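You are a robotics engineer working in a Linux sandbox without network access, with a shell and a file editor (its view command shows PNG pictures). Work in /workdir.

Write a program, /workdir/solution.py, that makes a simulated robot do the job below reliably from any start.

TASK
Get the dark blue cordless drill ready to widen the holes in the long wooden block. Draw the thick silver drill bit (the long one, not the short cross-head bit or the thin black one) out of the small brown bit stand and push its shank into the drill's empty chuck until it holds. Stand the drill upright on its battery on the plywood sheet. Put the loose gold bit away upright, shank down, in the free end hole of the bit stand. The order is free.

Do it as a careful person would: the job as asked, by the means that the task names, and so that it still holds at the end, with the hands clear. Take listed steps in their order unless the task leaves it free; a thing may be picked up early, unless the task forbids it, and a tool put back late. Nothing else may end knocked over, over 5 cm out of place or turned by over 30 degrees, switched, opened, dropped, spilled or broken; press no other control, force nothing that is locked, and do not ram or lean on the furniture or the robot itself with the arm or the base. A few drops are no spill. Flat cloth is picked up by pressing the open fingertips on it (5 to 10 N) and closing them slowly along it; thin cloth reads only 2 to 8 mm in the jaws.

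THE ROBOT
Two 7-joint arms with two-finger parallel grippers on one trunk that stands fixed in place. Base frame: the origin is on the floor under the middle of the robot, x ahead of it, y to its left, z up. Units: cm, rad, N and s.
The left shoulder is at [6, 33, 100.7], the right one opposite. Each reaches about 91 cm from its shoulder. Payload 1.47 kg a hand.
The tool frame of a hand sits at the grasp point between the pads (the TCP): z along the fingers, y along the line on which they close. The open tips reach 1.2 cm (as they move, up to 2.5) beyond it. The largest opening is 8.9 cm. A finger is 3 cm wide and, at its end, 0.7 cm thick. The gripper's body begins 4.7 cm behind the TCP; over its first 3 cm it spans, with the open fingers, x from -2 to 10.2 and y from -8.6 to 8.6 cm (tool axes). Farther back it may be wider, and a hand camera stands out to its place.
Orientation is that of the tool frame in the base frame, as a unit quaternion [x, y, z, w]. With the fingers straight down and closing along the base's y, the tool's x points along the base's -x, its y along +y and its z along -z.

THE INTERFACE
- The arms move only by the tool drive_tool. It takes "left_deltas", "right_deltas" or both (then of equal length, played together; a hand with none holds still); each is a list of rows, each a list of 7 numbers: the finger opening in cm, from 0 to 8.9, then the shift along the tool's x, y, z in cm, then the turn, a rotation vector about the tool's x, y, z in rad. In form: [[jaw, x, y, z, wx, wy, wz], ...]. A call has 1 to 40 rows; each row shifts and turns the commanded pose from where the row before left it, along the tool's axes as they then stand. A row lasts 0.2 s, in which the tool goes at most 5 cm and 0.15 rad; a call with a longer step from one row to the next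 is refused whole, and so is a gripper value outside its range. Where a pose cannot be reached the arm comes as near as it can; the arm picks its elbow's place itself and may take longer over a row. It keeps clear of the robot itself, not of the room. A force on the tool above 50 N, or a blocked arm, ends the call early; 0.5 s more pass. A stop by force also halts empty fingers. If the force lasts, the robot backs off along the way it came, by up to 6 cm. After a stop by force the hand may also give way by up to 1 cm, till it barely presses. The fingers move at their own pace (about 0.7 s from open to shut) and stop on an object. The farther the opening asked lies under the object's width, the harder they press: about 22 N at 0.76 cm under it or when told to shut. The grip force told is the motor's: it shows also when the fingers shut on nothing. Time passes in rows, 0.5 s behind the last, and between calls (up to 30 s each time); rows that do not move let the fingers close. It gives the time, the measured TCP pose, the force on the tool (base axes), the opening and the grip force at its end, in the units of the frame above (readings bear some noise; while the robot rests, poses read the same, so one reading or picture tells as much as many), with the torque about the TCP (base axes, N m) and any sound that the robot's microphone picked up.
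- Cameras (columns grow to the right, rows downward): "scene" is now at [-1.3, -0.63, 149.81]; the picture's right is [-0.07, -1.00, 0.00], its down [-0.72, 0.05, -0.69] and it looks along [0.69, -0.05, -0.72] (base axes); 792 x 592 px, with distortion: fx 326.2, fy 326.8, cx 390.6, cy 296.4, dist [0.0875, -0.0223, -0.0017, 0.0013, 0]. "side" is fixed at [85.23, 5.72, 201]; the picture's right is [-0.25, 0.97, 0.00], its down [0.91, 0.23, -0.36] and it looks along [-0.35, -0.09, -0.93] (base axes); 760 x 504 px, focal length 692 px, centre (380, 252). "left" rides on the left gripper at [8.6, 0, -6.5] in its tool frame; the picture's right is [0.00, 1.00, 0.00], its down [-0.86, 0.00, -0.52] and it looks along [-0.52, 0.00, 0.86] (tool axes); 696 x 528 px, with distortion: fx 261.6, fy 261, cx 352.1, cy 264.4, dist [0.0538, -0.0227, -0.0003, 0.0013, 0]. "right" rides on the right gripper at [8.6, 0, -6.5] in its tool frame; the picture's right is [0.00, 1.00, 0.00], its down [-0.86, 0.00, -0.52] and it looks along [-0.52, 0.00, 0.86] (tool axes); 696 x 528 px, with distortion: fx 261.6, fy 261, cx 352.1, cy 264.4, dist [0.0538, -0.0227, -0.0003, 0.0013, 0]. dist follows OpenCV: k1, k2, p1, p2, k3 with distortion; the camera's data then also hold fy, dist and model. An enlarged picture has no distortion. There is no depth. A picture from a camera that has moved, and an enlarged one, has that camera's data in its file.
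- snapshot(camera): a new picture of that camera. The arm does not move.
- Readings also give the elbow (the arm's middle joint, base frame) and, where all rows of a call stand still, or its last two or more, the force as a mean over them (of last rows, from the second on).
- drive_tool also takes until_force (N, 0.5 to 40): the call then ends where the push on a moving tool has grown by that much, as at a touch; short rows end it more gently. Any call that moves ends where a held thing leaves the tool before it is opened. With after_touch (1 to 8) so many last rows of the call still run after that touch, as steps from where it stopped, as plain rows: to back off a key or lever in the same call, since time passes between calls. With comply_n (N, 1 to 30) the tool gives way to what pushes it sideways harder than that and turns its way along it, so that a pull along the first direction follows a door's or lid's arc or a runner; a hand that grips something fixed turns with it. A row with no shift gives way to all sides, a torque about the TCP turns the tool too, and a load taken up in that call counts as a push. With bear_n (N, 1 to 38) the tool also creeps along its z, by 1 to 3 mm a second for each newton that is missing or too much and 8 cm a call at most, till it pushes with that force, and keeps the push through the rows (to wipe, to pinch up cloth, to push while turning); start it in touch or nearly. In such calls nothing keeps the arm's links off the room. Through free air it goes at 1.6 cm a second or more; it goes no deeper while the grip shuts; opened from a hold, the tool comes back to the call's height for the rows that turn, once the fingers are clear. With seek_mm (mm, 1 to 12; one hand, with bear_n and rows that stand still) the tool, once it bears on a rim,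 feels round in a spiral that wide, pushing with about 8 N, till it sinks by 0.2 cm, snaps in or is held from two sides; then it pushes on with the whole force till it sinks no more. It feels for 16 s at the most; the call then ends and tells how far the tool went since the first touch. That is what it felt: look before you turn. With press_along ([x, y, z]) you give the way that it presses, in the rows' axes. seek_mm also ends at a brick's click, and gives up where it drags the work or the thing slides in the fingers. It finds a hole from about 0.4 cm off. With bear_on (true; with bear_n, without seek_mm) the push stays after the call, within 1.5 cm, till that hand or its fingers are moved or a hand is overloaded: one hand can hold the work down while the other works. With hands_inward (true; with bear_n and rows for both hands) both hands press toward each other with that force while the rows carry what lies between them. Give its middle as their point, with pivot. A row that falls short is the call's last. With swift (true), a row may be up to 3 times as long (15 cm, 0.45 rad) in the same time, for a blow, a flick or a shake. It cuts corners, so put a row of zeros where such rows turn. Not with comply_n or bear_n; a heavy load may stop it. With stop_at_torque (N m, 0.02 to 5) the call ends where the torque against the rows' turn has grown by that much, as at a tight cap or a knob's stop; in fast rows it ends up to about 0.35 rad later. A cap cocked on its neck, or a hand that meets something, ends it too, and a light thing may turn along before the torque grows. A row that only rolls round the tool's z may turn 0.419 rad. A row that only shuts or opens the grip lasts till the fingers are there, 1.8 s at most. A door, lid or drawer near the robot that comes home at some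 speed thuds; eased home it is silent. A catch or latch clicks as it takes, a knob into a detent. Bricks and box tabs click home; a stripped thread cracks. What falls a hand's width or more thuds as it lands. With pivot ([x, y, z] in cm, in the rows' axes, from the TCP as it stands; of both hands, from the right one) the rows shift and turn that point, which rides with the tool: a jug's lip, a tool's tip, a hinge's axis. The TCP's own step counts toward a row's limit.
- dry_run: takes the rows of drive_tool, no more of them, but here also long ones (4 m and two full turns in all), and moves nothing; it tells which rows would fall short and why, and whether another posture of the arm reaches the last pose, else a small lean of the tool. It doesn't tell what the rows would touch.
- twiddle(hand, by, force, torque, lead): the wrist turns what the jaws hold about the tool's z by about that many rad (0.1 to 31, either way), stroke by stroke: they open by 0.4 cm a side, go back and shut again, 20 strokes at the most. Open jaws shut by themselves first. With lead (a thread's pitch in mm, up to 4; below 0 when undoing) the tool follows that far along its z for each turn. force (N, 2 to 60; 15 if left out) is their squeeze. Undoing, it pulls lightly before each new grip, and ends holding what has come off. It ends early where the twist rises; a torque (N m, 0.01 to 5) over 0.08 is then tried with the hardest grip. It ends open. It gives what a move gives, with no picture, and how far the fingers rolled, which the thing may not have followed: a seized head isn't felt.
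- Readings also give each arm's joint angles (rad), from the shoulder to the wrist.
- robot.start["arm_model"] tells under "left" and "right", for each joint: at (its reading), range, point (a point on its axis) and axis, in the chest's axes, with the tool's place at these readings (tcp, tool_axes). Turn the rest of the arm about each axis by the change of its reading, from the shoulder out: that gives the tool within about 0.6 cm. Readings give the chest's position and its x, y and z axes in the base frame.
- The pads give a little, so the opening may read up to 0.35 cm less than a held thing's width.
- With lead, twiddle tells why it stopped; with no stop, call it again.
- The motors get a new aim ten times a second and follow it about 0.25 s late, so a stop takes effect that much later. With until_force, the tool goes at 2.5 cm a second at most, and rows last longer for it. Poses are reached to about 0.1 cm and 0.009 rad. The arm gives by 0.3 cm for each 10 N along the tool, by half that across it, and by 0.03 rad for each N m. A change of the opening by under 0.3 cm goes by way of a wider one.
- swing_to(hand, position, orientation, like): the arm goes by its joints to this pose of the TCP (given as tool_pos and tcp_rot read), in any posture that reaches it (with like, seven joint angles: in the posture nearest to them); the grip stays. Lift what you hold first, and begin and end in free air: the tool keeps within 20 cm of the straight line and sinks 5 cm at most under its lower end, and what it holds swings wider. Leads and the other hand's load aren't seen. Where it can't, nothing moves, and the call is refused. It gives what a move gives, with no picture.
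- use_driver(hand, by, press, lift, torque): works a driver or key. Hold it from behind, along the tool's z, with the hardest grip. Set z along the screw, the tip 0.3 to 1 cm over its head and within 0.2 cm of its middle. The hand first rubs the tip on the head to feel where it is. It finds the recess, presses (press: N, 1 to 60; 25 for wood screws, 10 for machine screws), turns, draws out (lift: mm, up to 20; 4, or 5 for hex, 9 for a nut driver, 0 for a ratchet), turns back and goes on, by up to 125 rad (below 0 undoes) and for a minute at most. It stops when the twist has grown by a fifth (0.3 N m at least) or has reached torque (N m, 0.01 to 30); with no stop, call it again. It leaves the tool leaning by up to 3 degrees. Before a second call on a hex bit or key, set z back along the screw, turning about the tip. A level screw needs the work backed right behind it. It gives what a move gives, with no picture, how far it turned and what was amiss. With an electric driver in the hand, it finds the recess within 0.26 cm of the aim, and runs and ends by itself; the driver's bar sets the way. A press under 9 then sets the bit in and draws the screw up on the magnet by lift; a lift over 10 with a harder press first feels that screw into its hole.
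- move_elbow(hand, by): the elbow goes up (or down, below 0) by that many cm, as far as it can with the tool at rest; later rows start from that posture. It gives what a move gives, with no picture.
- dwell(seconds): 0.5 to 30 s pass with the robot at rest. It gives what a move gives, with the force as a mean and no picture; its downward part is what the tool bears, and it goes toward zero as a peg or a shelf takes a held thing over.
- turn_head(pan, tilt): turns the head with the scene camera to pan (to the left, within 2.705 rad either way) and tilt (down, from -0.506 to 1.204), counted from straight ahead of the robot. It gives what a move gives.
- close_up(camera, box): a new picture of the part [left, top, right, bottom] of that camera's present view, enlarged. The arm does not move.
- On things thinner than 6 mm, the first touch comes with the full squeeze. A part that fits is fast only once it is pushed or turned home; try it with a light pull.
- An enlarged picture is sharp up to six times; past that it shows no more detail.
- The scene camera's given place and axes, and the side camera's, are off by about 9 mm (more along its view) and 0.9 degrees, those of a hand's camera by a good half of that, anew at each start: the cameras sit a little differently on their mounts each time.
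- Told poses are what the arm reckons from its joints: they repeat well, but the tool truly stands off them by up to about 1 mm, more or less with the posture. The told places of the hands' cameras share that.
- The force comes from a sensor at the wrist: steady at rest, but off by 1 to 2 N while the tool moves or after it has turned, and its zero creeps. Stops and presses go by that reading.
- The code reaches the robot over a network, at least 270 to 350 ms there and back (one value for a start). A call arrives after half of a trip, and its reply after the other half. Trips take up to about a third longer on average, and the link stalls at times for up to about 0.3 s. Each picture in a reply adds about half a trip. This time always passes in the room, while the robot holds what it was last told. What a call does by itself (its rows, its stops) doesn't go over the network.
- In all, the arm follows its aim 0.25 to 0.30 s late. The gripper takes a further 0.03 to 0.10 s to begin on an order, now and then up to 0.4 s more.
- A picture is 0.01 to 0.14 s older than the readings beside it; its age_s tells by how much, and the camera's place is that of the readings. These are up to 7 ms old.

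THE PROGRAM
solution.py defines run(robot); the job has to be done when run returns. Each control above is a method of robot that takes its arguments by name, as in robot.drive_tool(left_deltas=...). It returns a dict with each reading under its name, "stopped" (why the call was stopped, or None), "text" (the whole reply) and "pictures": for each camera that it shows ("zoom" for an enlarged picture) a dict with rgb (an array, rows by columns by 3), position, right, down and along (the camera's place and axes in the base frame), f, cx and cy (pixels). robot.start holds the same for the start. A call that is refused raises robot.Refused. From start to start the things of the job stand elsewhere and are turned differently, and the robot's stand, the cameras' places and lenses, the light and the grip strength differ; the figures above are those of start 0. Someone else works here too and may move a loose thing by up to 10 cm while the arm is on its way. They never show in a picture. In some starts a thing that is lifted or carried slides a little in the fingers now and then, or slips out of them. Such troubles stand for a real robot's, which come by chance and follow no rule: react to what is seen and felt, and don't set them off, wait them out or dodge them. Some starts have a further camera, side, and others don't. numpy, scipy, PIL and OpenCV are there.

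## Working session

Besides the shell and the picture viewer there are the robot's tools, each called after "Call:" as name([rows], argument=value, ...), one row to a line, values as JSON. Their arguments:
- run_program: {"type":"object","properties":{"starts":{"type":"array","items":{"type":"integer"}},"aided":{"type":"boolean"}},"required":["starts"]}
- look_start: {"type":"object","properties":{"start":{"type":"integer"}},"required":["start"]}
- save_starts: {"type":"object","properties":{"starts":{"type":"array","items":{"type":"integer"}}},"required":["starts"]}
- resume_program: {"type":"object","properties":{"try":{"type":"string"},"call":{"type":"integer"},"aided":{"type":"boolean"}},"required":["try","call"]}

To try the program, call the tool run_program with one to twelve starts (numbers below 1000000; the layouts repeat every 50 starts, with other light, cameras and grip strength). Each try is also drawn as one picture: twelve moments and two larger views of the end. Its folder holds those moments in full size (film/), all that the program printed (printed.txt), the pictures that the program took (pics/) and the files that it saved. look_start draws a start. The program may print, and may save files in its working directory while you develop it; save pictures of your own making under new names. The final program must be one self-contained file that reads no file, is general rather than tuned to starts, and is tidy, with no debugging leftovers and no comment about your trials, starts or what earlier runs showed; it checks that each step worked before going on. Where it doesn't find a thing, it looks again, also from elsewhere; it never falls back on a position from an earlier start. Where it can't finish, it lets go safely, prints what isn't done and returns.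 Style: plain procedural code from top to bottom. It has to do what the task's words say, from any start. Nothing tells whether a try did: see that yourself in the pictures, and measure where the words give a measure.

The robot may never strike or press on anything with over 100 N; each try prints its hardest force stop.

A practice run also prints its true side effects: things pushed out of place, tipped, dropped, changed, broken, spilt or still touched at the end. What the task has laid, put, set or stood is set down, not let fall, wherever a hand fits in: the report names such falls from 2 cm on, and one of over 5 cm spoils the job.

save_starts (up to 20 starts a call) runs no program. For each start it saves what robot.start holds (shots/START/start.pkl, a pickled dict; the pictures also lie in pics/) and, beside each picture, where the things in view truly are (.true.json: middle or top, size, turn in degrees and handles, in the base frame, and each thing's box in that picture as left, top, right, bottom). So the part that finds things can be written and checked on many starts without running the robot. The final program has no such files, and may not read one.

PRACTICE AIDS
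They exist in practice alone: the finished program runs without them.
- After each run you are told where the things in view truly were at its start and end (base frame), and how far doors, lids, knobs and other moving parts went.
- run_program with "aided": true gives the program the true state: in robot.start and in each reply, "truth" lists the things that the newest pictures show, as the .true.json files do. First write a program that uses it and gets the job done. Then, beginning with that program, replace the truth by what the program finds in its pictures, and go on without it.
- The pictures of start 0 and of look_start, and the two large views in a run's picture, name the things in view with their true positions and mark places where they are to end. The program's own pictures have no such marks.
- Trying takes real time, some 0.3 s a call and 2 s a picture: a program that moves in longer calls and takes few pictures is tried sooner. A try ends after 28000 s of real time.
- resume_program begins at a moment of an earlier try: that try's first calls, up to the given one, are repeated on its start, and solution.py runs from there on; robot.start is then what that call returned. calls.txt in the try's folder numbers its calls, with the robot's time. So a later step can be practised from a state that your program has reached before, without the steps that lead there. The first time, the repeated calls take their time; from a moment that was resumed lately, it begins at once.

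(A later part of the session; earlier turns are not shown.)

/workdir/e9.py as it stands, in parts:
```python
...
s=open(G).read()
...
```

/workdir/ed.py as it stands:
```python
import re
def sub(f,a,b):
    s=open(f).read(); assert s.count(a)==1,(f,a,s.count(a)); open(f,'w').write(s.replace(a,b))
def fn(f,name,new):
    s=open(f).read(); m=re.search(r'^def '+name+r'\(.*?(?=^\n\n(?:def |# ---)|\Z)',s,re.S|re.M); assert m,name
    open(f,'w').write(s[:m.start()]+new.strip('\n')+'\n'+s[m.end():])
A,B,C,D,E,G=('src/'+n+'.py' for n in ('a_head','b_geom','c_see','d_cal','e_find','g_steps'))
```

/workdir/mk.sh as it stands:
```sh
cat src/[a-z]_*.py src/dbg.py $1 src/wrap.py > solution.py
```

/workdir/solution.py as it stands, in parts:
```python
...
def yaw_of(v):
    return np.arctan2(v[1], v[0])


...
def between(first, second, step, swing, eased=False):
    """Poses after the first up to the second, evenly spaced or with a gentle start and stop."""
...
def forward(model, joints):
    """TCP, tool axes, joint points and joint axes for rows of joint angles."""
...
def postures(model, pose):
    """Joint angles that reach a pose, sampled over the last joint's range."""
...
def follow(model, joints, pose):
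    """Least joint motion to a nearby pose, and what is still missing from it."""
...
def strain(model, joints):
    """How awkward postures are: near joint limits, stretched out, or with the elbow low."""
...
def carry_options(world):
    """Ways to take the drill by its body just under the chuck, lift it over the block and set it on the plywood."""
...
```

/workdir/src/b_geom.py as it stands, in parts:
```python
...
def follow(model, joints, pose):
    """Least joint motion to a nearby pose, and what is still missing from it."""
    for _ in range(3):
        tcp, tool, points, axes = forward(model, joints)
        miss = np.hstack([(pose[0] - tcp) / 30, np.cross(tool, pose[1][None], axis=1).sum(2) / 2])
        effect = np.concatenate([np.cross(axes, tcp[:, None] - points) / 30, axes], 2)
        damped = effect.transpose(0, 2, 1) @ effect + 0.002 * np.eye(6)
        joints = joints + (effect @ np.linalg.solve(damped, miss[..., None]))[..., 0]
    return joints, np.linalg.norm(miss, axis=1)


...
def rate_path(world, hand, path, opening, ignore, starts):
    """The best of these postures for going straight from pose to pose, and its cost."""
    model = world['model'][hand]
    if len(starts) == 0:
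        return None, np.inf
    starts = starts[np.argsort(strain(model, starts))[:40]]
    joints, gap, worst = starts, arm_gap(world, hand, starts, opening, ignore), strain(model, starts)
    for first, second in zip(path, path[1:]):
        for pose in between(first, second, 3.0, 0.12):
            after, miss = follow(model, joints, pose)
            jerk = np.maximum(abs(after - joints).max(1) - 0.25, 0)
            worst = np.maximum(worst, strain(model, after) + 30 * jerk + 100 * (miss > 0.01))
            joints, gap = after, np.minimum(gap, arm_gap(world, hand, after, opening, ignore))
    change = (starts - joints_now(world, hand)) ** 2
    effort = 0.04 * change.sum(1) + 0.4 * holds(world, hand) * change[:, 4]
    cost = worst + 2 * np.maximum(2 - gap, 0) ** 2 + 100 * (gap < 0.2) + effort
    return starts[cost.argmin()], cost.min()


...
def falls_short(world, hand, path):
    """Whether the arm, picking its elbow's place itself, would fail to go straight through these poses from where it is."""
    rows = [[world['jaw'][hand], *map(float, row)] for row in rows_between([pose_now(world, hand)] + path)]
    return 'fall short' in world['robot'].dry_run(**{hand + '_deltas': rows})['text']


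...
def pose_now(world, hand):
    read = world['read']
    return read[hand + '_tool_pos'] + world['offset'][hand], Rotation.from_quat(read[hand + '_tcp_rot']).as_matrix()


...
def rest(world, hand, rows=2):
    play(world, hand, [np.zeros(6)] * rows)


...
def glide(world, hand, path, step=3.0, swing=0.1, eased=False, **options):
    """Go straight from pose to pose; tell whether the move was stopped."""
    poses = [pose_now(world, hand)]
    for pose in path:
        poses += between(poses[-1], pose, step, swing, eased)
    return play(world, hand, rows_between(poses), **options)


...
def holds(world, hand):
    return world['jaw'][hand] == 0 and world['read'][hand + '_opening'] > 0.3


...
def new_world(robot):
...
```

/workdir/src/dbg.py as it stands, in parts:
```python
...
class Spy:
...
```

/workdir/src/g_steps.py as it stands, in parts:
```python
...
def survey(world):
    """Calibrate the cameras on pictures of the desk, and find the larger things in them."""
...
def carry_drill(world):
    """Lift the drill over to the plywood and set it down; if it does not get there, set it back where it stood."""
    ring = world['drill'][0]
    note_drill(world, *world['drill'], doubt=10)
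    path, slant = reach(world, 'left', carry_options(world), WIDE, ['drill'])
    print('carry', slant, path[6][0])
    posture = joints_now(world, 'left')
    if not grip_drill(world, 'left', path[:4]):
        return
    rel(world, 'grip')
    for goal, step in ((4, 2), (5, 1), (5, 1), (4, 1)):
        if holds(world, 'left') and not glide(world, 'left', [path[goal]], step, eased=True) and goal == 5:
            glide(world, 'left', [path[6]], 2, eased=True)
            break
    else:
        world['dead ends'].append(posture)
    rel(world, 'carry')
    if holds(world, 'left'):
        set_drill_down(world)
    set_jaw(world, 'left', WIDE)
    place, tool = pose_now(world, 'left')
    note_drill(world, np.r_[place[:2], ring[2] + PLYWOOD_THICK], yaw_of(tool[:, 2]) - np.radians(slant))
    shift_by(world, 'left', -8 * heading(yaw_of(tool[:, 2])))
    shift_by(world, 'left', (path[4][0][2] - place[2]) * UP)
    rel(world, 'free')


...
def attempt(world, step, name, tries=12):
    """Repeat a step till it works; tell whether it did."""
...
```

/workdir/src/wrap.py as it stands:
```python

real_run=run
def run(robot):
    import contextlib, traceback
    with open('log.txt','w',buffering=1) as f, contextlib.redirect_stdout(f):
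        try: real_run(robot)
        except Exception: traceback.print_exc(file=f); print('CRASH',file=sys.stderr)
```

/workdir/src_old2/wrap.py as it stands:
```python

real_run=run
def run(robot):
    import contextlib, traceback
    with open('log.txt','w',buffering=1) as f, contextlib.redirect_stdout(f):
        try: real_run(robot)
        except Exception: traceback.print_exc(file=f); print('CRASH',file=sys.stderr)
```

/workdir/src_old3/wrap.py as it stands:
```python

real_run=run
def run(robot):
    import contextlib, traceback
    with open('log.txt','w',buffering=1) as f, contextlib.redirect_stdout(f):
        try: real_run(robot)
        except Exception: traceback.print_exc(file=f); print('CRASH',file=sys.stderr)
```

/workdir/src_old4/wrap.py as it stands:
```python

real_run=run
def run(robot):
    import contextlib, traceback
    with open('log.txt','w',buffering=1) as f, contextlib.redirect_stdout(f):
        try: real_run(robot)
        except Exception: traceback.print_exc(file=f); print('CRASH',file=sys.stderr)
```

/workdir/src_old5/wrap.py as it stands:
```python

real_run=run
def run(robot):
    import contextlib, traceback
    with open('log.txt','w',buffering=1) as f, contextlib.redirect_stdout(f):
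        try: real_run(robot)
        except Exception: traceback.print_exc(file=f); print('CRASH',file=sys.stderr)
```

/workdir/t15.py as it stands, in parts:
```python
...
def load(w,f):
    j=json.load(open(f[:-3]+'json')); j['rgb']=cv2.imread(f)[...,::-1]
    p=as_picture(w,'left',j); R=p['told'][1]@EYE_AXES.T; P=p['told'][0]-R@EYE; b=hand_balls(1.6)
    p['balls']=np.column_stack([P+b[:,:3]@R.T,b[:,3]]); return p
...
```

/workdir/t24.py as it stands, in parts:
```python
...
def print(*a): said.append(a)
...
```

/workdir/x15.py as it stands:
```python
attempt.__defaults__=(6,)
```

```bash
cd /workdir && cat > t26.py <<'EOF'
import pickle,glob
exec(open('solution.py').read())
np.set_printoptions(precision=2,suppress=True,linewidth=190)
w,_=pickle.load(open(glob.glob('runs/041_start50/k01*')[0],'rb'))
m=w['model']['left']
w['drill']=(np.array([60.04,35.24,103.68]),np.radians(-88)); w['spots']=np.array([[57,-21,76.2],[53,-21,76.2],[57,-19,76.2]])
for own,path,slant in carry_options(w):
    if slant==95 and abs(path[0][1][2,2]+0.343)<0.01 and abs(yaw_of(path[-1][1][:,2])+np.pi/2)<0.01 and path[5][0][0]>56: break
S=postures(m,path[0]); S=S[np.argsort(strain(m,S))[:40]]; S=S[np.lexsort((S[:,6],np.sign(S[:,5]),np.sign(S[:,1])))]
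S=np.vstack([S,[0.745, -0.501, -0.305, 2.471, 1.433, -0.618, -1.339]])
q=S; worst=strain(m,S)
for i,(a,b) in enumerate(zip(path,path[1:])):
    for p in between(a,b,3,0.12):
        q,miss=follow(m,q,p); worst=np.maximum(worst,strain(m,q))
    if i==3: top=q
for a,b,c,d in zip(S,top,q,worst): print(a,b,c,round(d,1))
EOF
python3 t26.py
```

```text
[ 0.82 -0.51 -0.36  2.46  1.44 -0.65 -1.36] [ 0.78 -0.27 -0.46  2.18  1.5  -0.47 -1.44] [ 0.77  0.46 -0.35  1.7   1.62  1.09 -2.03] 0.9
[ 0.47 -0.48 -0.09  2.48  1.47 -0.49 -1.31] [ 0.43 -0.24 -0.15  2.19  1.52 -0.39 -1.41] [ 0.54  0.44 -0.05  1.7   1.53  0.99 -2.03] 1.0
[ 0.18 -0.48  0.14  2.49  1.48 -0.37 -1.26] [ 0.17 -0.24  0.06  2.21  1.52 -0.33 -1.37] [ 0.34  0.44  0.2   1.7   1.45  0.91 -2.02] 1.1
[ 0.01 -0.5   0.27  2.5   1.47 -0.3  -1.21] [ 0.1  -0.25  0.13  2.21  1.5  -0.31 -1.35] [ 0.27  0.45  0.28  1.7   1.42  0.88 -2.02] 1.1
[-0.07 -0.52  0.33  2.52  1.43 -0.26 -1.15] [ 0.12 -0.25  0.11  2.21  1.51 -0.32 -1.35] [ 0.29  0.45  0.26  1.7   1.43  0.89 -2.02] 1.1
[-0.11 -0.53  0.36  2.53  1.39 -0.24 -1.1 ] [ 0.14 -0.24  0.09  2.21  1.51 -0.32 -1.36] [ 0.31  0.44  0.23  1.7   1.43  0.9  -2.02] 1.1
[-0.14 -0.54  0.37  2.54  1.35 -0.22 -1.05] [ 0.15 -0.24  0.09  2.21  1.51 -0.32 -1.36] [ 0.31  0.44  0.23  1.7   1.44  0.9  -2.02] 1.1
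[-0.36 -0.6   0.13  2.64 -0.89 -0.19  0.9 ] [-0.49 -0.35  0.28  2.39 -0.77 -0.19  0.81] [ 2.64 -1.49 -1.53  1.76 -0.82  0.48 -0.72] 106.8
[-0.37 -0.6   0.12  2.63 -0.94 -0.2   0.95] [-0.5  -0.35  0.28  2.38 -0.82 -0.19  0.86] [ 2.64 -1.5  -1.52  1.75 -0.84  0.49 -0.71] 107.0
[-0.37 -0.6   0.12  2.62 -1.   -0.2   1.  ] [-0.5  -0.35  0.28  2.37 -0.87 -0.19  0.91] [ 2.64 -1.51 -1.52  1.75 -0.85  0.5  -0.7 ] 107.2
[-0.38 -0.6   0.12  2.61 -1.05 -0.2   1.05] [-0.51 -0.35  0.27  2.36 -0.92 -0.19  0.95] [ 2.65 -1.52 -1.51  1.75 -0.87  0.51 -0.69] 107.3
[-0.39 -0.59  0.12  2.6  -1.11 -0.2   1.1 ] [-0.51 -0.35  0.27  2.36 -0.96 -0.19  0.99] [ 2.65 -1.53 -1.5   1.75 -0.89  0.51 -0.68] 107.5
[-0.4  -0.59  0.12  2.58 -1.16 -0.2   1.15] [-0.52 -0.34  0.27  2.35 -1.   -0.19  1.03] [ 2.65 -1.54 -1.5   1.75 -0.9   0.52 -0.67] 107.8
[-0.41 -0.59  0.12  2.57 -1.21 -0.21  1.21] [-0.53 -0.34  0.28  2.34 -1.04 -0.19  1.07] [ 2.65 -1.56 -1.48  1.74 -0.94  0.54 -0.66] 108.2
[-0.42 -0.59  0.13  2.56 -1.26 -0.21  1.26] [-0.53 -0.34  0.28  2.33 -1.07 -0.19  1.1 ] [ 0.38  1.41 -0.38  0.05 -1.6  -1.28  1.81] 130.4
[-0.43 -0.58  0.13  2.55 -1.31 -0.22  1.31] [-0.54 -0.34  0.28  2.33 -1.09 -0.19  1.12] [ 0.38  1.41 -0.38  0.05 -1.6  -1.28  1.81] 160.2
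[-0.45 -0.58  0.14  2.54 -1.36 -0.23  1.36] [-0.54 -0.34  0.28  2.33 -1.1  -0.2   1.13] [ 0.51  1.03 -0.34  0.88 -1.55 -1.26  1.36] 178.1
[-0.48 -0.58  0.16  2.52 -1.41 -0.24  1.41] [-0.54 -0.34  0.28  2.33 -1.09 -0.19  1.12] [ 0.38  1.41 -0.38  0.04 -1.6  -1.28  1.82] 159.2
[-0.53 -0.58  0.2   2.51 -1.45 -0.26  1.46] [-0.53 -0.34  0.28  2.33 -1.06 -0.19  1.09] [ 0.38  1.41 -0.38  0.04 -1.6  -1.28  1.82] 209.4
[-0.62 -0.59  0.26  2.5  -1.47 -0.31  1.51] [-0.53 -0.34  0.28  2.34 -1.06 -0.19  1.08] [ 0.38  1.41 -0.38  0.04 -1.61 -1.28  1.82] 210.1
[-0.06 -0.57 -0.15  2.49 -1.66 -0.03  1.57] [ 0.1  -0.32 -0.27  2.23 -1.62 -0.01  1.53] [ 0.51  1.03 -0.34  0.88 -1.55 -1.26  1.36] 208.3
[-0.18 -0.56 -0.06  2.47 -1.68 -0.09  1.62] [ 0.06 -0.32 -0.24  2.23 -1.62 -0.02  1.53] [ 0.38  1.41 -0.37  0.04 -1.61 -1.28  1.82] 212.4
[-0.25 -0.55 -0.01  2.46 -1.72 -0.12  1.67] [ 0.09 -0.32 -0.26  2.23 -1.62 -0.01  1.53] [ 0.5   1.02 -0.32  0.88 -1.56 -1.25  1.36] 209.8
[-0.28 -0.55  0.02  2.45 -1.76 -0.14  1.72] [ 0.1  -0.32 -0.27  2.23 -1.62 -0.01  1.53] [ 0.51  1.03 -0.34  0.88 -1.55 -1.26  1.36] 207.5
[-0.3  -0.55  0.04  2.44 -1.8  -0.15  1.77] [ 0.1  -0.32 -0.27  2.23 -1.62 -0.01  1.53] [ 0.38  1.41 -0.38  0.04 -1.61 -1.28  1.82] 208.0
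[-0.32 -0.55  0.05  2.42 -1.85 -0.16  1.82] [ 0.08 -0.32 -0.26  2.23 -1.62 -0.01  1.53] [ 0.5   1.02 -0.32  0.88 -1.57 -1.25  1.36] 210.5
[-0.33 -0.54  0.06  2.41 -1.89 -0.16  1.87] [ 0.05 -0.31 -0.23  2.23 -1.62 -0.02  1.53] [ 0.38  1.41 -0.36  0.04 -1.62 -1.28  1.82] 213.4
[-0.33 -0.54  0.07  2.4  -1.94 -0.17  1.92] [ 0.02 -0.31 -0.2   2.23 -1.61 -0.03  1.54] [ 0.51  1.02 -0.34  0.88 -1.55 -1.25  1.36] 215.4
[-0.34 -0.54  0.08  2.39 -1.98 -0.17  1.98] [-0.02 -0.31 -0.17  2.23 -1.61 -0.04  1.54] [ 0.38  1.41 -0.37  0.04 -1.61 -1.28  1.82] 214.9
[-0.34 -0.53  0.09  2.37 -2.03 -0.17  2.03] [-0.07 -0.31 -0.13  2.22 -1.62 -0.06  1.55] [ 0.51  1.02 -0.34  0.88 -1.55 -1.25  1.36] 209.6
[-0.35 -0.53  0.1   2.36 -2.08 -0.17  2.08] [-0.12 -0.3  -0.09  2.22 -1.62 -0.07  1.57] [ 0.5   1.02 -0.33  0.88 -1.56 -1.25  1.36] 195.4
[-0.35 -0.53  0.1   2.35 -2.12 -0.17  2.13] [-0.19 -0.3  -0.03  2.22 -1.63 -0.09  1.59] [ 0.5   1.02 -0.31  0.88 -1.57 -1.25  1.36] 167.4
[-0.35 -0.53  0.11  2.34 -2.17 -0.18  2.18] [-0.25 -0.3   0.02  2.21 -1.65 -0.11  1.62] [ 0.38  1.41 -0.36  0.04 -1.63 -1.28  1.82] 130.9
[-0.35 -0.52  0.12  2.33 -2.21 -0.18  2.23] [-0.33 -0.3   0.08  2.2  -1.68 -0.13  1.67] [ 0.5   1.02 -0.32  0.88 -1.56 -1.25  1.36] 153.4
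[-0.35 -0.52  0.13  2.32 -2.26 -0.18  2.28] [-0.4  -0.3   0.15  2.18 -1.73 -0.15  1.73] [ 0.38  1.41 -0.36  0.04 -1.62 -1.28  1.82] 137.3
[-0.35 -0.52  0.13  2.31 -2.31 -0.18  2.34] [-0.48 -0.3   0.21  2.16 -1.79 -0.17  1.8 ] [ 0.38  1.41 -0.36  0.04 -1.62 -1.28  1.82] 208.6
[-0.36 -0.52  0.14  2.3  -2.35 -0.18  2.39] [-0.53 -0.29  0.26  2.14 -1.86 -0.18  1.88] [ 0.5   1.02 -0.31  0.88 -1.57 -1.25  1.36] 175.2
[-0.36 -0.52  0.15  2.29 -2.4  -0.18  2.44] [-0.57 -0.29  0.3   2.12 -1.93 -0.19  1.97] [ 0.38  1.41 -0.38  0.04 -1.6  -1.28  1.82] 135.2
[-0.36 -0.51  0.16  2.28 -2.44 -0.18  2.49] [-0.6  -0.29  0.33  2.1  -2.01 -0.2   2.05] [ 0.38  1.41 -0.39  0.04 -1.59 -1.28  1.82] 134.1
[ 0.17 -0.6  -0.31  2.5  -1.67  0.09  1.51] [ 0.25 -0.34 -0.4   2.23 -1.63  0.04  1.51] [ 0.38  1.41 -0.38  0.04 -1.6  -1.28  1.82] 173.0
[ 0.74 -0.5  -0.3   2.47  1.43 -0.62 -1.34] [ 0.71 -0.26 -0.4   2.19  1.5  -0.45 -1.44] [ 0.72  0.45 -0.28  1.7   1.6   1.06 -2.03] 0.9
```

```bash
cd /workdir && cat > t27.py <<'EOF'
import pickle,glob,sys
exec(open('solution.py').read())
np.set_printoptions(precision=2,suppress=True,linewidth=190)
w,_=pickle.load(open(glob.glob('runs/041_start50/k01*')[0],'rb'))
m=w['model']['left']
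def sig(q):
    tcp,tool,points,axes=forward(m,q)
    e=np.concatenate([np.cross(axes, tcp[:, None] - points) / 30, axes], 2)
    return np.linalg.svd(e,compute_uv=False)[:,-1]
for x,y in ((60,35.2),(60,30.2),(60,25.2),(65,35.2),(70,25.2),(53,35),(60,44),(55,42)):
  w['drill']=(np.array([x,y,103.68]),np.radians(-90)); yy=min(y,35.2)-56; w['spots']=np.array([[57,yy,76.2],[53,yy,76.2],[57,yy+2,76.2]])
  out=[]
  for own,path,slant in carry_options(w):
    S=postures(m,path[0]); S=S[np.argsort(strain(m,S))[:40]]
    if not len(S): continue
    q=S; worst=strain(m,S); s=sig(q)
    for i,(a,b) in enumerate(zip(path,path[1:])):
        for p in between(a,b,3,0.12):
            q2,miss=follow(m,q,p); worst=np.maximum(worst,strain(m,q2)+100*(miss>0.01)+30*np.maximum(abs(q2-q).max(1)-0.25,0)); q=q2; s=np.minimum(s,sig(q))
    ok=worst<10
    if ok.any():
        j=np.where(ok,s,-1).argmax()
        out.append((round(s[j],3),round(own,1),slant,round(path[0][1][2,2],2),round(np.degrees(yaw_of(path[-1][1][:,2]))),path[5][0][0],int(ok.sum()),round(worst[j],1),S[j]))
  print(x,y,len(out))
  for o in sorted(out,key=lambda o:-o[0])[:3]+sorted(out,key=lambda o:o[1])[:2]: print('   ',*o)
EOF
time python3 t27.py
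```

```text
60 35.2 45
    0.344 7.9 115 -0.21 -50 53.0 25 7.1 [ 1.72 -1.34 -0.89  2.63 -2.24  1.78  1.51]
    0.299 9.3 115 -0.34 -50 53.0 8 3.9 [ 1.51 -1.06 -0.79  2.49 -1.89  1.49  1.57]
    0.295 6.4 115 -0.21 -60 53.0 25 9.5 [ 1.72 -1.34 -0.89  2.63 -2.24  1.78  1.51]
    0.206 0.0 95 -0.21 -100 57.0 6 2.8 [-0.8  -0.83  0.79  2.53  2.28  0.27 -1.77]
    0.233 0.3 95 -0.21 -90 57.0 6 2.1 [-0.9  -0.93  0.86  2.56  2.21  0.37 -1.62]
60 30.2 44
    0.215 5.9 105 -0.21 -60 53.0 20 3.6 [-1.42 -1.35  0.81  2.53 -1.27 -0.82  2.08]
    0.214 2.7 95 -0.21 -70 57.0 2 3.6 [-0.73 -0.82  0.88  2.46  2.41  0.12 -1.82]
    0.212 3.9 95 -0.21 -70 53.0 12 3.6 [-0.73 -0.82  0.88  2.46  2.41  0.12 -1.82]
    0.194 0.0 95 -0.21 -100 57.0 2 4.0 [-0.72 -0.8   0.86  2.45  2.45  0.11 -1.87]
    0.114 0.3 95 -0.21 -90 57.0 2 4.0 [-0.72 -0.8   0.86  2.45  2.45  0.11 -1.87]
60 25.2 36
    0.2 7.9 115 -0.21 -50 53.0 25 1.3 [-0.29 -0.58  0.66  2.44 -1.39  0.58  1.92]
    0.182 8.1 115 -0.34 -50 57.0 7 0.4 [-0.26 -0.56  0.6   2.39 -1.1   0.56  1.62]
    0.18 9.3 115 -0.34 -50 53.0 6 0.4 [-0.26 -0.56  0.6   2.39 -1.1   0.56  1.62]
    0.089 1.7 95 -0.34 -90 57.0 5 2.6 [-0.31 -0.49  0.76  2.32  1.94 -0.32 -1.46]
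    0.099 2.3 105 -0.21 -80 57.0 2 2.4 [ 0.   -0.19  0.7   2.41  1.4  -0.89 -0.85]
65 35.2 40
    0.338 7.9 115 -0.21 -50 53.0 31 5.8 [ 1.74 -1.2  -1.01  2.48 -2.27  1.63  1.57]
    0.308 9.3 115 -0.34 -50 53.0 3 3.8 [ 1.62 -0.99 -0.94  2.35 -1.97  1.44  1.57]
    0.29 7.8 115 -0.34 -60 53.0 20 5.0 [ 1.72 -1.12 -0.95  2.37 -2.04  1.57  1.51]
    0.015 1.4 95 -0.34 -100 57.0 1 5.7 [ 0.51 -0.34 -0.21  2.4   1.25 -0.42 -1.15]
    0.123 1.5 95 -0.21 -90 53.0 7 4.3 [ 0.75 -0.35 -0.51  2.6   0.65 -0.66 -0.64]
70 25.2 47
    0.2 9.3 115 -0.34 -50 53.0 3 0.5 [-0.61 -0.21  0.9   2.08 -1.31  0.61  1.72]
    0.197 8.1 115 -0.34 -50 57.0 3 0.4 [-0.61 -0.21  0.9   2.08 -1.31  0.61  1.72]
    0.149 7.8 115 -0.34 -60 53.0 3 0.5 [-0.61 -0.21  0.9   2.08 -1.31  0.61  1.72]
    0.075 0.0 95 -0.21 -100 57.0 2 6.6 [-0.66 -0.09  1.07  2.35  0.85 -0.64 -0.54]
    0.105 0.3 95 -0.21 -90 57.0 2 1.5 [-0.66 -0.09  1.07  2.35  0.85 -0.64 -0.54]
53 35 48
    0.281 7.9 115 -0.21 -50 53.0 27 4.7 [ 1.44 -1.24 -0.62  2.78 -1.94  1.66  1.62]
    0.269 6.4 115 -0.21 -60 53.0 28 6.9 [ 1.57 -1.34 -0.67  2.79 -2.01  1.8   1.57]
    0.218 5.2 115 -0.21 -60 57.0 25 2.6 [-0.73 -0.94  0.99  2.43  2.53 -0.29 -1.72]
    0.18 0.0 95 -0.21 -100 57.0 11 2.6 [-0.36 -0.93  0.51  2.68  2.22  0.05 -1.82]
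    0.182 0.3 95 -0.21 -90 57.0 10 2.7 [-0.6  -1.11  0.68  2.77  1.97  0.28 -1.41]
60 44 47
    0.336 1.2 95 -0.21 -80 57.0 18 1.0 [-1.32 -1.05  0.86  2.6   2.13  0.83 -1.57]
    0.336 2.7 95 -0.21 -70 57.0 24 1.0 [-1.32 -1.05  0.86  2.6   2.13  0.83 -1.57]
    0.336 1.5 95 -0.21 -90 53.0 21 1.1 [-1.32 -1.05  0.86  2.6   2.13  0.83 -1.57]
    0.268 0.0 95 -0.21 -100 57.0 18 1.3 [-1.32 -1.05  0.86  2.6   2.13  0.83 -1.57]
    0.328 0.3 95 -0.21 -90 57.0 18 1.1 [-1.32 -1.05  0.86  2.6   2.13  0.83 -1.57]
55 42 48
    0.326 9.3 115 -0.34 -50 53.0 18 3.9 [ 1.34 -1.39 -0.7   2.66 -1.91  1.54  1.36]
    0.288 7.8 115 -0.34 -60 53.0 7 4.9 [ 1.34 -1.39 -0.7   2.66 -1.91  1.54  1.36]
    0.253 1.2 95 -0.21 -80 57.0 20 1.9 [-0.88 -1.01  0.6   2.72  2.01  0.54 -1.62]
    0.228 0.0 95 -0.21 -100 57.0 19 1.8 [-0.8  -0.96  0.55  2.71  2.02  0.47 -1.67]
    0.216 0.3 95 -0.21 -90 57.0 20 1.6 [-0.72 -0.92  0.5   2.7   2.03  0.41 -1.72]
real	0m39.977s
user	0m39.920s
sys	0m0.104s
```

```bash
cd /workdir && cat > e20.py <<'EOF'
exec(open('ed.py').read())
sub(B,'''"""Least joint motion to a nearby pose, and what is still missing from it."""''','''"""Least joint motion to a nearby pose, what is still missing from it, and how far the arm is from being singular."""''')
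sub(B,"    return joints, np.linalg.norm(miss, axis=1)\n","    return joints, np.linalg.norm(miss, axis=1), np.linalg.svd(effect, compute_uv=False)[:, -1]\n")
sub(B,"""            after, miss = follow(model, joints, pose)
            jerk = np.maximum(abs(after - joints).max(1) - 0.25, 0)
""","""            after, miss, freedom = follow(model, joints, pose)
            jerk = np.maximum(abs(after - joints).max(1) - 0.25, 0) + 3 * np.maximum(0.06 - freedom, 0)
""")
sub(G,"""    for goal, step in ((4, 2), (5, 1), (5, 1), (4, 1)):
        if holds(world, 'left') and not glide(world, 'left', [path[goal]], step, eased=True) and goal == 5:
            glide(world, 'left', [path[6]], 2, eased=True)
            break
    else:
        world['dead ends'].append(posture)
""","""    lifted = not glide(world, 'left', path[4:5], 2, eased=True)
    if lifted and not falls_short(world, 'left', path[5:]) and not glide(world, 'left', path[5:6], 1, eased=True):
        glide(world, 'left', path[6:7], 2, eased=True)
    else:
        print('dead end with the drill', posture)
        world['dead ends'].append(posture)
        rest(world, 'left', 5)
        if holds(world, 'left'):
            glide(world, 'left', path[4:5], 1, eased=True)
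""")
EOF
python3 e20.py; for d in 040_start39 040_start77 041_start50 041_start57 041_start74; do echo == $d; grep -B14 "fingers missed" runs/$d/log.txt | sed -E 's/ q \[[^]]*\]//; s/\{._mean.*//' | cut -c1-170; grep -A40 "fingers missed" runs/$d/log.txt | grep -m1 -A0 "^bit" ; grep -A100 "fingers missed" runs/$d/log.txt | grep -m1 -B2 "^pinch"; done
```

```text
== 040_start39
   # 176 close_up {'camera': 'left', 'box': [236, 113, 466, 288]}
bit [54.56 10.18 75.28] 180.0 0.88302314
ends [0.01 0.21]
   # 177 travel<reach<pinch_bit<pick_up_bit l t 363.4 [59.66, 16.68, 92.15] F [-0.4, 0.8, -0.3] op 3.0 0.1  
   # 178 travel<reach<pinch_bit<pick_up_bit l t 365.4 [53.05, 10.22, 90.41] F [-0.4, 1.0, -0.3] op 3.0 0.1  
pinch True 2.5
   # 179 play<rest<set_jaw<pinch_bit l t 367.1 [53.07, 10.23, 90.41] F [-0.3, 1.1, -0.4] op 1.6 0.0  
   # 180 close_up {'camera': 'left', 'box': [227, 106, 480, 297]}
bit [54.32 10.06 75.28] 180.0 0.8698274
   # 181 play<glide<pinch_bit<pick_up_bit l t 374.9 [57.13, 9.95, 78.32] F [0.2, 0.1, 0.1] op 1.6 0.1  
   # 182 play<glide<shift_by<pinch_bit l t 377.1 [57.15, 9.92, 77.96] F [0.0, 0.0, 0.0] op 1.6 0.0 in row 7 (left hand): TOUCH 
   # 183 play<glide<shift_by<pinch_bit l t 378.5 [57.21, 9.87, 77.89] F [-0.8, -0.9, 2.6] op 1.56 0.0  
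   # 184 play<rest<set_jaw<pinch_bit l t 380.2 [57.18, 9.97, 77.78] F [-0.1, -0.1, -0.1] op 0.0 22.5  
   # 185 play<glide<pinch_bit<pick_up_bit l t 382.2 [57.11, 10.01, 88.45] F [0.0, 0.2, -0.3] op 0.0 22.6  
Trouble in putting the gold bit away: the fingers missed the gold bit
bit [62.18 11.62 75.28] 175.0 0.7424232
   # 214 travel<reach<pinch_bit<pick_up_bit l t 432.0 [65.75, 15.38, 94.41] F [-0.3, -0.1, 0.1] op 1.6 0.1 q [ 0.3  0.5 -0.   1.4  0.1  1.2 -0.8]  
   # 215 travel<reach<pinch_bit<pick_up_bit l t 434.3 [60.78, 11.7, 90.41] F [0.0, 0.3, -0.3] op 1.6 0.1 q [ 0.4  0.5 -0.1  1.6  0.1  1.1  0.3]  
pinch True 2.4999999999999933
== 040_start77
   # 201 play<rest<look_from<pinch_bit l t 443.4 [56.01, 23.77, 91.74] F [0.5, -1.3, 1.1] op 1.59 0.1  
   # 202 close_up {'camera': 'left', 'box': [235, 113, 465, 288]}
bit [51.14 20.92 75.26] 180.0 0.8941772
ends [0.01 0.18]
   # 203 travel<reach<pinch_bit<pick_up_bit l t 448.6 [49.72, 20.9, 90.45] F [-0.2, -0.4, 0.0] op 1.59 0.2  
pinch True 2.5
   # 204 play<rest<set_jaw<pinch_bit l t 450.1 [49.72, 20.91, 90.44] F [-0.1, -0.2, 0.0] op 1.59 0.1  
   # 205 close_up {'camera': 'left', 'box': [226, 107, 477, 298]}
bit [51.2  20.92 75.26] 180.0 0.9075906
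   # 206 play<glide<pinch_bit<pick_up_bit l t 457.9 [53.51, 20.86, 78.31] F [-0.2, 0.1, -0.3] op 1.59 0.1  
   # 207 play<glide<shift_by<pinch_bit l t 460.7 [53.56, 20.88, 77.57] F [0.2, 0.0, 0.1] op 1.59 0.1 in row 10 (left hand): TOUCH 
   # 208 play<glide<shift_by<pinch_bit l t 462.2 [53.57, 20.87, 77.56] F [-1.8, 0.5, 4.4] op 1.59 0.0  
   # 209 play<rest<set_jaw<pinch_bit l t 463.9 [53.64, 20.85, 77.49] F [0.8, -1.0, 3.8] op 0.0 22.4  
   # 210 play<glide<pinch_bit<pick_up_bit l t 466.1 [53.62, 20.82, 88.23] F [0.1, 0.2, 0.1] op 0.0 22.7  
Trouble in putting the gold bit away: the fingers missed the gold bit
   # 241 travel<reach<pinch_bit<pick_up_bit l t 525.6 [51.02, 18.05, 93.67] F [0.5, -0.3, 0.4] op 1.59 0.0 q [-0.2  0.1  0.5  2.1 -0.   1.  -1. ]  
   # 242 travel<reach<pinch_bit<pick_up_bit l t 528.1 [45.25, 15.52, 90.4] F [0.1, -0.1, 0.0] op 1.59 0.2 q [-0.1 -0.1  0.5  2.3  0.   0.9  0.3]  
pinch False 0.0
== 041_start50
   # 214 play<rest<look_from<pinch_bit l t 463.7 [55.56, 27.49, 91.68] F [-0.4, -0.1, -1.0] op 1.6 0.0  
   # 215 close_up {'camera': 'left', 'box': [237, 115, 467, 290]}
bit [50.9  24.76 75.27] 167.99999999999997 0.8540629
ends [0.02 0.21]
   # 216 travel<reach<pinch_bit<pick_up_bit l t 468.7 [49.36, 25.07, 90.39] F [0.0, -0.2, 0.1] op 1.6 0.1  
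pinch True 2.5000000000000004
   # 217 play<rest<set_jaw<pinch_bit l t 470.2 [49.38, 25.06, 90.4] F [-0.1, 0.1, -0.2] op 1.6 0.0  
   # 218 close_up {'camera': 'left', 'box': [223, 106, 475, 297]}
bit [50.78 24.7  75.27] 167.99999999999997 0.7969523
   # 219 play<glide<pinch_bit<pick_up_bit l t 478.6 [53.41, 24.21, 78.31] F [-0.2, -0.2, 0.1] op 1.6 0.0  
   # 220 play<glide<shift_by<pinch_bit l t 481.4 [53.41, 24.23, 77.52] F [0.2, -0.3, 0.5] op 1.6 0.2 in row 10 (left hand): TOUCH 
   # 221 play<glide<shift_by<pinch_bit l t 482.9 [53.42, 24.23, 77.51] F [-1.5, 0.3, 4.3] op 1.6 0.1  
   # 222 play<rest<set_jaw<pinch_bit l t 484.6 [53.45, 24.13, 77.46] F [-0.5, -1.3, 2.5] op 0.0 22.9  
   # 223 play<glide<pinch_bit<pick_up_bit l t 486.7 [53.33, 24.33, 88.31] F [0.0, 0.1, 0.3] op 0.0 23.0  
Trouble in putting the gold bit away: the fingers missed the gold bit
   # 255 travel<reach<pinch_bit<pick_up_bit l t 554.1 [56.07, 27.1, 92.38] F [-0.1, 0.1, -0.3] op 1.6 0.2 q [-0.1  0.2  0.2  1.9 -0.1  1.1 -0.8]  
   # 256 travel<reach<pinch_bit<pick_up_bit l t 556.3 [48.1, 22.0, 90.48] F [0.2, -0.3, -0.3] op 1.6 0.1 q [ 0.  -0.   0.2  2.3  0.   0.9  0. ]  
pinch False -4.999999999999998
== 041_start57
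   # 176 play<rest<look_from<pinch_bit l t 364.4 [59.42, 22.69, 91.86] F [0.3, -0.4, 0.1] op 3.0 0.0  
   # 177 close_up {'camera': 'left', 'box': [236, 112, 466, 286]}
bit [54.74 19.96 75.34] 180.0 0.863602
ends [0.01 0.17]
   # 178 travel<reach<pinch_bit<pick_up_bit l t 369.5 [53.23, 19.98, 90.49] F [0.8, -0.4, -0.2] op 3.0 0.0  
pinch True 2.5
   # 179 play<rest<set_jaw<pinch_bit l t 371.1 [53.25, 19.98, 90.49] F [0.7, -0.4, -0.4] op 1.59 0.1  
   # 180 close_up {'camera': 'left', 'box': [225, 109, 476, 299]}
bit [54.68 19.9  75.34] 180.0 0.9192372
   # 181 play<glide<pinch_bit<pick_up_bit l t 378.9 [57.12, 19.89, 78.41] F [-0.2, -0.1, 0.1] op 1.59 0.0  
   # 182 play<glide<shift_by<pinch_bit l t 381.1 [57.14, 19.93, 77.96] F [0.1, 0.1, 0.2] op 1.59 0.0 in row 7 (left hand): TOUCH 
   # 183 play<glide<shift_by<pinch_bit l t 382.6 [57.19, 19.95, 77.93] F [-0.9, 0.7, 3.2] op 1.56 0.0  
   # 184 play<rest<set_jaw<pinch_bit l t 384.3 [57.13, 19.95, 77.76] F [-0.1, 0.1, -0.2] op 0.0 22.8  
   # 185 play<glide<pinch_bit<pick_up_bit l t 386.4 [57.07, 19.93, 88.4] F [0.0, -0.1, -0.4] op 0.0 22.6  
Trouble in putting the gold bit away: the fingers missed the gold bit
ends [0.01 0.17]
   # 216 travel<reach<pinch_bit<pick_up_bit l t 446.9 [57.98, 18.23, 90.47] F [0.0, -0.2, 0.2] op 1.59 0.1 q [ 0.3  0.3 -0.   1.8  0.   1.   0.3]  
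pinch True 2.5
== 041_start74
   # 222 close_up {'camera': 'left', 'box': [238, 113, 467, 287]}
bit [49.64 19.96 75.4 ] 180.0 0.8633399
ends [0.02 0.24]
   # 223 travel<reach<pinch_bit<pick_up_bit l t 506.6 [48.38, 25.67, 93.27] F [0.0, 0.0, 0.0] op 2.97 0.0  
   # 224 travel<reach<pinch_bit<pick_up_bit l t 508.6 [40.7, 19.99, 90.62] F [-0.5, 0.5, 0.3] op 2.97 0.0  
pinch False -5.0
   # 225 play<rest<set_jaw<pinch_bit l t 510.3 [40.7, 19.99, 90.62] F [0.0, 0.1, -0.2] op 1.56 0.0  
   # 226 close_up {'camera': 'left', 'box': [194, 0, 506, 236]}
bit [49.58 19.96 75.4 ] 180.0 0.8640399
   # 227 play<glide<pinch_bit<pick_up_bit l t 518.1 [44.72, 20.04, 78.51] F [-0.1, -0.1, -0.2] op 1.56 0.1  
   # 228 play<glide<shift_by<pinch_bit l t 521.4 [44.73, 20.02, 77.54] F [-0.3, 0.0, 0.3] op 1.56 0.0 in row 12 (left hand): TOUCH 
   # 229 play<glide<shift_by<pinch_bit l t 522.8 [44.74, 20.0, 77.53] F [-2.3, 0.6, 5.1] op 1.56 0.1  
   # 230 play<rest<set_jaw<pinch_bit l t 524.5 [44.76, 19.93, 77.44] F [-1.1, -1.1, 3.3] op 0.0 20.8  
   # 231 play<glide<pinch_bit<pick_up_bit l t 526.7 [44.65, 20.13, 88.48] F [-0.2, 0.1, 0.2] op 0.0 21.0  
Trouble in putting the gold bit away: the fingers missed the gold bit
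ends [0.02 0.21]
   # 262 travel<reach<pinch_bit<pick_up_bit l t 590.6 [56.27, 23.16, 90.56] F [-0.2, 0.3, 0.0] op 1.59 0.2 q [ 0.2  0.2  0.   2.  -0.   1.   0.2]  
pinch True 2.500000000000003
```

```bash
cd /workdir && cat > x18.py <<'EOF'
def run(robot):
    robot=Spy(robot)
    world=new_world(robot)
    survey(world)
    old=glide; n=[0]
    def glide2(w,h,path,step=3.0,*a,**o):
        if o.get('eased') and step==1 and n[0]==0:
            n[0]=1; here=pose_now(w,h); old(w,h,[between(here,path[0],6,9)[6]],step,*a,**o); return True
        return old(w,h,path,step,*a,**o)
    globals()['glide']=glide2
    attempt(world,stand_drill,'drill',5)
EOF
sh mk.sh x18.py
```

```text
(no output)
```

Call:
run_program(starts=[47,42], aided=true)

```text
start 47: the program ran to its end; ended at 261 s after 110 calls; force stops 0; side effects: none; picture: runs/051_start47/film.png
truly, at the start (base frame, cm): drill chuck middle [60.0, 31.0, 106.2], turned to -0.0 degrees (shut 0.0, open 360.0); cordless angle drill middle [60.0, 33.1, 94.4], turned -90.0 degrees; plywood sheet top [57.0, -22.0, 76.2], turned 90.0 degrees; gold drill bit middle [49.8, 20.0, 75.3], turned 90.0 degrees; first bit stand hole top [43.1, 25.2, 76.0], turned -141.0 degrees; drill direction switch middle [60.5, 33.9, 96.2], slid to 0.5 (shut -0.5, open 0.5); drill trigger middle [60.0, 32.6, 92.9], slid to -0.0 (shut 0.0, open 0.7); bar clamp middle [37.4, 5.5, 68.1], turned 152.0 degrees; thick silver drill bit middle [48.6, 29.6, 80.7], turned -141.0 degrees; thin black drill bit middle [45.8, 27.4, 80.7], turned -141.0 degrees
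truly, at the end (base frame, cm): drill chuck middle [52.6, -19.7, 107.4], turned to -7.8 degrees (shut 0.0, open 360.0); cordless angle drill middle [54.5, -20.3, 95.6], turned 164.0 degrees; plywood sheet top [57.0, -22.0, 76.2], turned 90.0 degrees; gold drill bit middle [49.8, 20.0, 75.3], turned 90.0 degrees; first bit stand hole top [43.1, 25.2, 76.0], turned -141.0 degrees; drill direction switch middle [55.2, -21.0, 97.4], slid to 0.5 (shut -0.5, open 0.5); drill trigger middle [54.1, -20.1, 94.1], slid to -0.0 (shut 0.0, open 0.7)
truly, parts that move: drill chuck turns from 0 (shut) to 360 (open) degrees: -0 at the start, -7.8 to -0 on the way, -7.8 at the end; drill direction switch slides from -5 (shut) to 5 (open) mm: 5 at the start, 5 to 5 on the way, 5 at the end; drill trigger slides from 0 (shut) to 7 (open) mm: -0 at the start, -0 to -0 on the way, -0 at the end; sleep key slides from 0 (shut) to 2 (open) mm: -0 at the start, -0 to -0 on the way, -0 at the end; mute key slides from 0 (shut) to 2 (open) mm: -0 at the start, -0 to -0 on the way, -0 at the end; escape key slides from 0 (shut) to 4 (open) mm: -0 at the start, -0 to -0 on the way, -0 at the end; zoom key slides from 0 (shut) to 2 (open) mm: -0 at the start, -0 to -0 on the way, -0 at the end; quieter key slides from 0 (shut) to 2 (open) mm: -0 at the start, -0 to -0 on the way, -0 at the end

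start 42: the program ran to its end; ended at 274 s after 110 calls; force stops 0; side effects: none; picture: runs/051_start42/film.png
truly, at the start (base frame, cm): drill chuck middle [65.0, 26.0, 106.2], turned to -0.0 degrees (shut 0.0, open 360.0); cordless angle drill middle [65.0, 28.1, 94.4], turned -90.0 degrees; plywood sheet top [62.0, -27.0, 76.2], turned 90.0 degrees; gold drill bit middle [54.8, 15.0, 75.3], turned 90.0 degrees; first bit stand hole top [56.3, 25.2, 76.0], turned 9.0 degrees; drill direction switch middle [65.5, 28.9, 96.2], slid to 0.5 (shut -0.5, open 0.5); drill trigger middle [65.0, 27.6, 92.9], slid to -0.0 (shut 0.0, open 0.7)
truly, at the end (base frame, cm): drill chuck middle [52.2, -26.4, 107.4], turned to 3.5 degrees (shut 0.0, open 360.0); cordless angle drill middle [54.2, -25.8, 95.6], turned -163.0 degrees; plywood sheet top [62.0, -27.0, 76.2], turned 90.0 degrees; gold drill bit middle [54.8, 15.0, 75.3], turned 90.0 degrees; first bit stand hole top [56.3, 25.2, 76.0], turned 9.0 degrees; drill direction switch middle [55.1, -26.1, 97.4], slid to 0.5 (shut -0.5, open 0.5); drill trigger middle [53.7, -25.9, 94.1], slid to -0.0 (shut 0.0, open 0.7)
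truly, parts that move: drill chuck turns from 0 (shut) to 360 (open) degrees: -0 at the start, -0.1 to 3.8 on the way, 3.5 at the end; drill direction switch slides from -5 (shut) to 5 (open) mm: 5 at the start, 5 to 5 on the way, 5 at the end; drill trigger slides from 0 (shut) to 7 (open) mm: -0 at the start, -0 to -0 on the way, -0 at the end; sleep key slides from 0 (shut) to 2 (open) mm: -0 at the start, -0 to -0 on the way, -0 at the end; mute key slides from 0 (shut) to 2 (open) mm: -0 at the start, -0 to -0 on the way, -0 at the end; zoom key slides from 0 (shut) to 2 (open) mm: -0 at the start, -0 to -0 on the way, -0 at the end; escape key slides from 0 (shut) to 4 (open) mm: -0 at the start, -0 to -0 on the way, -0 at the end; sliding clamp jaw slides from 0 (shut) to 135 (open) mm: 41.7 at the start, 41.7 to 41.7 on the way, 41.7 at the end
```

```bash
cd /workdir && for d in runs/051_*; do echo $d; grep "^carry\|dead end\|Trouble\|glide<carry_drill\|glide2<carry\|^REL\|out of reach" $d/log.txt | cut -c1-200; done; sh mk.sh x15.py; sed -i 's/\^carry\\|/^carry\\|^dead\\|out of reach\\|/' lt.sh; cat lt.sh
```

```text
runs/051_start42
carry 95 [ 57.   -26.   106.26]
REL grip [ 3.53  2.29 -1.28] dz -8.08 yaw -97 -90.0 tilt 0 roll 0.0 op 5.56 [ 0.3 -2.4  0. ]
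   # 46 play<glide<glide2<carry_drill l t 104.5 [65.26, 30.09, 117.57] F [0.4, 0.1, -15.1] op 5.49 23.1 q [-0.5 -0.1  0.8  2.2  0.8 -0.5 -0.6]  
   # 48 play<glide<glide2<carry_drill l t 113.9 [59.25, -9.15, 117.69] F [-0.3, -0.3, -15.2] op 5.41 21.0 q [-0.1  0.2  0.7  2.  -0.5 -0.4  0.3]  
dead end with the drill [-0.51 -0.37  0.74  2.61  0.5  -0.53 -0.13]
   # 50 play<glide<glide2<carry_drill l t 124.8 [65.42, 30.12, 117.47] F [-0.4, 0.3, -15.4] op 5.41 21.3 q [-0.5 -0.1  0.8  2.2  0.8 -0.5 -0.6]  
REL carry [ 2.74  2.49 -0.78] dz -8.96 yaw -91 -84.0 tilt 1 roll 1.6 op 5.41 [ -0.4   0.3 -15.4]
REL free [-9.55  2.84  9.98] dz -23.16 yaw -93 -86.0 tilt 0 roll 1.8 op 8.89 [ 0.   0.5 -0.2]
Trouble in drill: the drill is not on the plywood yet
carry 95 [ 57.   -26.   106.26]
REL grip [ 3.58  2.37 -1.16] dz -8.05 yaw -93 -86.0 tilt 0 roll 1.8 op 5.56 [ 0.1 -2.5  0.1]
   # 83 play<glide<glide2<carry_drill l t 215.6 [65.91, 29.71, 117.45] F [-0.1, -0.1, -15.2] op 5.36 20.5 q [-1.3 -0.4  1.2  2.3 -0.2 -0.4  0.6]  
   # 85 play<glide<glide2<carry_drill l t 225.9 [57.0, -25.97, 117.61] F [-0.2, -0.4, -14.8] op 5.33 25.2 q [-0.1  1.1  1.5  1.4 -0.6  0.2 -0.5]  
   # 86 play<glide<glide2<carry_drill l t 230.8 [56.91, -25.96, 106.21] F [-0.2, -0.5, -14.8] op 5.33 25.3 q [-0.1  1.3  1.4  1.5 -0.7  0.  -0.6]  
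REL carry [ 2.77  2.47 -0.76] dz -8.93 yaw -87 -167.0 tilt 1 roll 3.8 op 5.33 [ -0.2  -0.5 -14.8]
REL free [-8.49  2.5   9.12] dz -21.97 yaw -83 -163.0 tilt 0 roll 3.5 op 8.89 [ 0.3  0.  -0.2]
runs/051_start47
carry 105 [ 57.   -21.   106.33]
REL grip [ 3.36  2.24 -1.72] dz -8.16 yaw -107 -90.0 tilt 0 roll 0.0 op 5.6 [ 0.  -3.   0.1]
   # 48 play<glide<glide2<carry_drill l t 103.1 [60.21, 35.62, 117.26] F [-0.1, 0.0, -15.4] op 5.6 27.0 q [ 0.3 -0.2  0.   2.3  1.1 -0.7 -0.9]  
   # 50 play<glide<glide2<carry_drill l t 113.1 [58.11, -4.08, 118.09] F [0.3, 0.2, -15.0] op 5.56 26.7 q [ 0.8  0.1 -0.4  2.1 -0.9 -0.5  0.8]  
dead end with the drill [ 0.37 -0.31  0.1   2.58  1.17 -0.81 -0.79]
   # 52 play<glide<glide2<carry_drill l t 124.5 [60.22, 35.31, 117.32] F [0.2, -0.2, -15.5] op 5.56 26.2 q [ 0.3 -0.2  0.1  2.3  1.1 -0.7 -0.8]  
REL carry [ 2.91  2.61 -1.87] dz -8.55 yaw -107 -90.0 tilt 4 roll -0.0 op 5.56 [  0.2  -0.2 -15.5]
REL free [-9.47  2.23  9.94] dz -23.13 yaw -110 -93.0 tilt 0 roll -5.5 op 8.88 [0.1 0.3 0.2]
Trouble in drill: the drill is not on the plywood yet
carry 95 [ 57.   -21.   106.33]
REL grip [ 3.35  2.51 -1.19] dz -8.27 yaw -96 -93.0 tilt 0 roll -5.5 op 5.53 [-0.8 -1.9  2.4]
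   # 86 play<glide<glide2<carry_drill l t 210.5 [61.22, 35.36, 117.46] F [0.0, 0.3, -15.4] op 5.53 26.3 q [-1.  -0.5  1.   2.2  2.2  0.2 -1.9]  
   # 88 play<glide<glide2<carry_drill l t 219.8 [56.97, -21.31, 117.69] F [-0.7, 0.0, -15.1] op 5.49 26.4 q [ 0.   0.8  0.9  1.2  0.8  0.9 -1.5]  
   # 89 play<glide<glide2<carry_drill l t 224.7 [56.92, -20.88, 106.2] F [-0.6, 0.0, -15.3] op 5.49 26.9 q [-0.   0.9  1.   1.4  0.9  0.7 -1.8]  
REL carry [ 2.94  2.76 -1.31] dz -8.63 yaw -95 165.0 tilt 4 roll -5.5 op 5.49 [ -0.6   0.  -15.3]
REL free [-8.29  2.94  9.78] dz -21.95 yaw -96 164.0 tilt 0 roll -7.8 op 8.84 [ 0.   0.2 -0.2]
for d in "$@"; do echo -n "== $d: "; grep "^pinch\|^lift\|^direct\|^raise\|^drag\|^Trouble\|^Not done\|Error\|REFUSED\|^carry\|^dead\|out of reach\|^held\|^peck\|^push\|^seated\|^gold in\|left the tool\|thud" $d/log.txt | sed -E 's/^peck.*/p/; s/^   # ([0-9]+ [a-z_<]+).*(left the tool|thud).*/\1 \2/; s/([0-9]\.[0-9]{2})[0-9]+/\1/g; s/  +/ /g; s/ # REFUSED.*/REF/; s/^(held.*\] [0-9.]+ [-0-9.]+) .*/\1/' | cut -c1-130 | tr '\n' ';' ; echo; done
```

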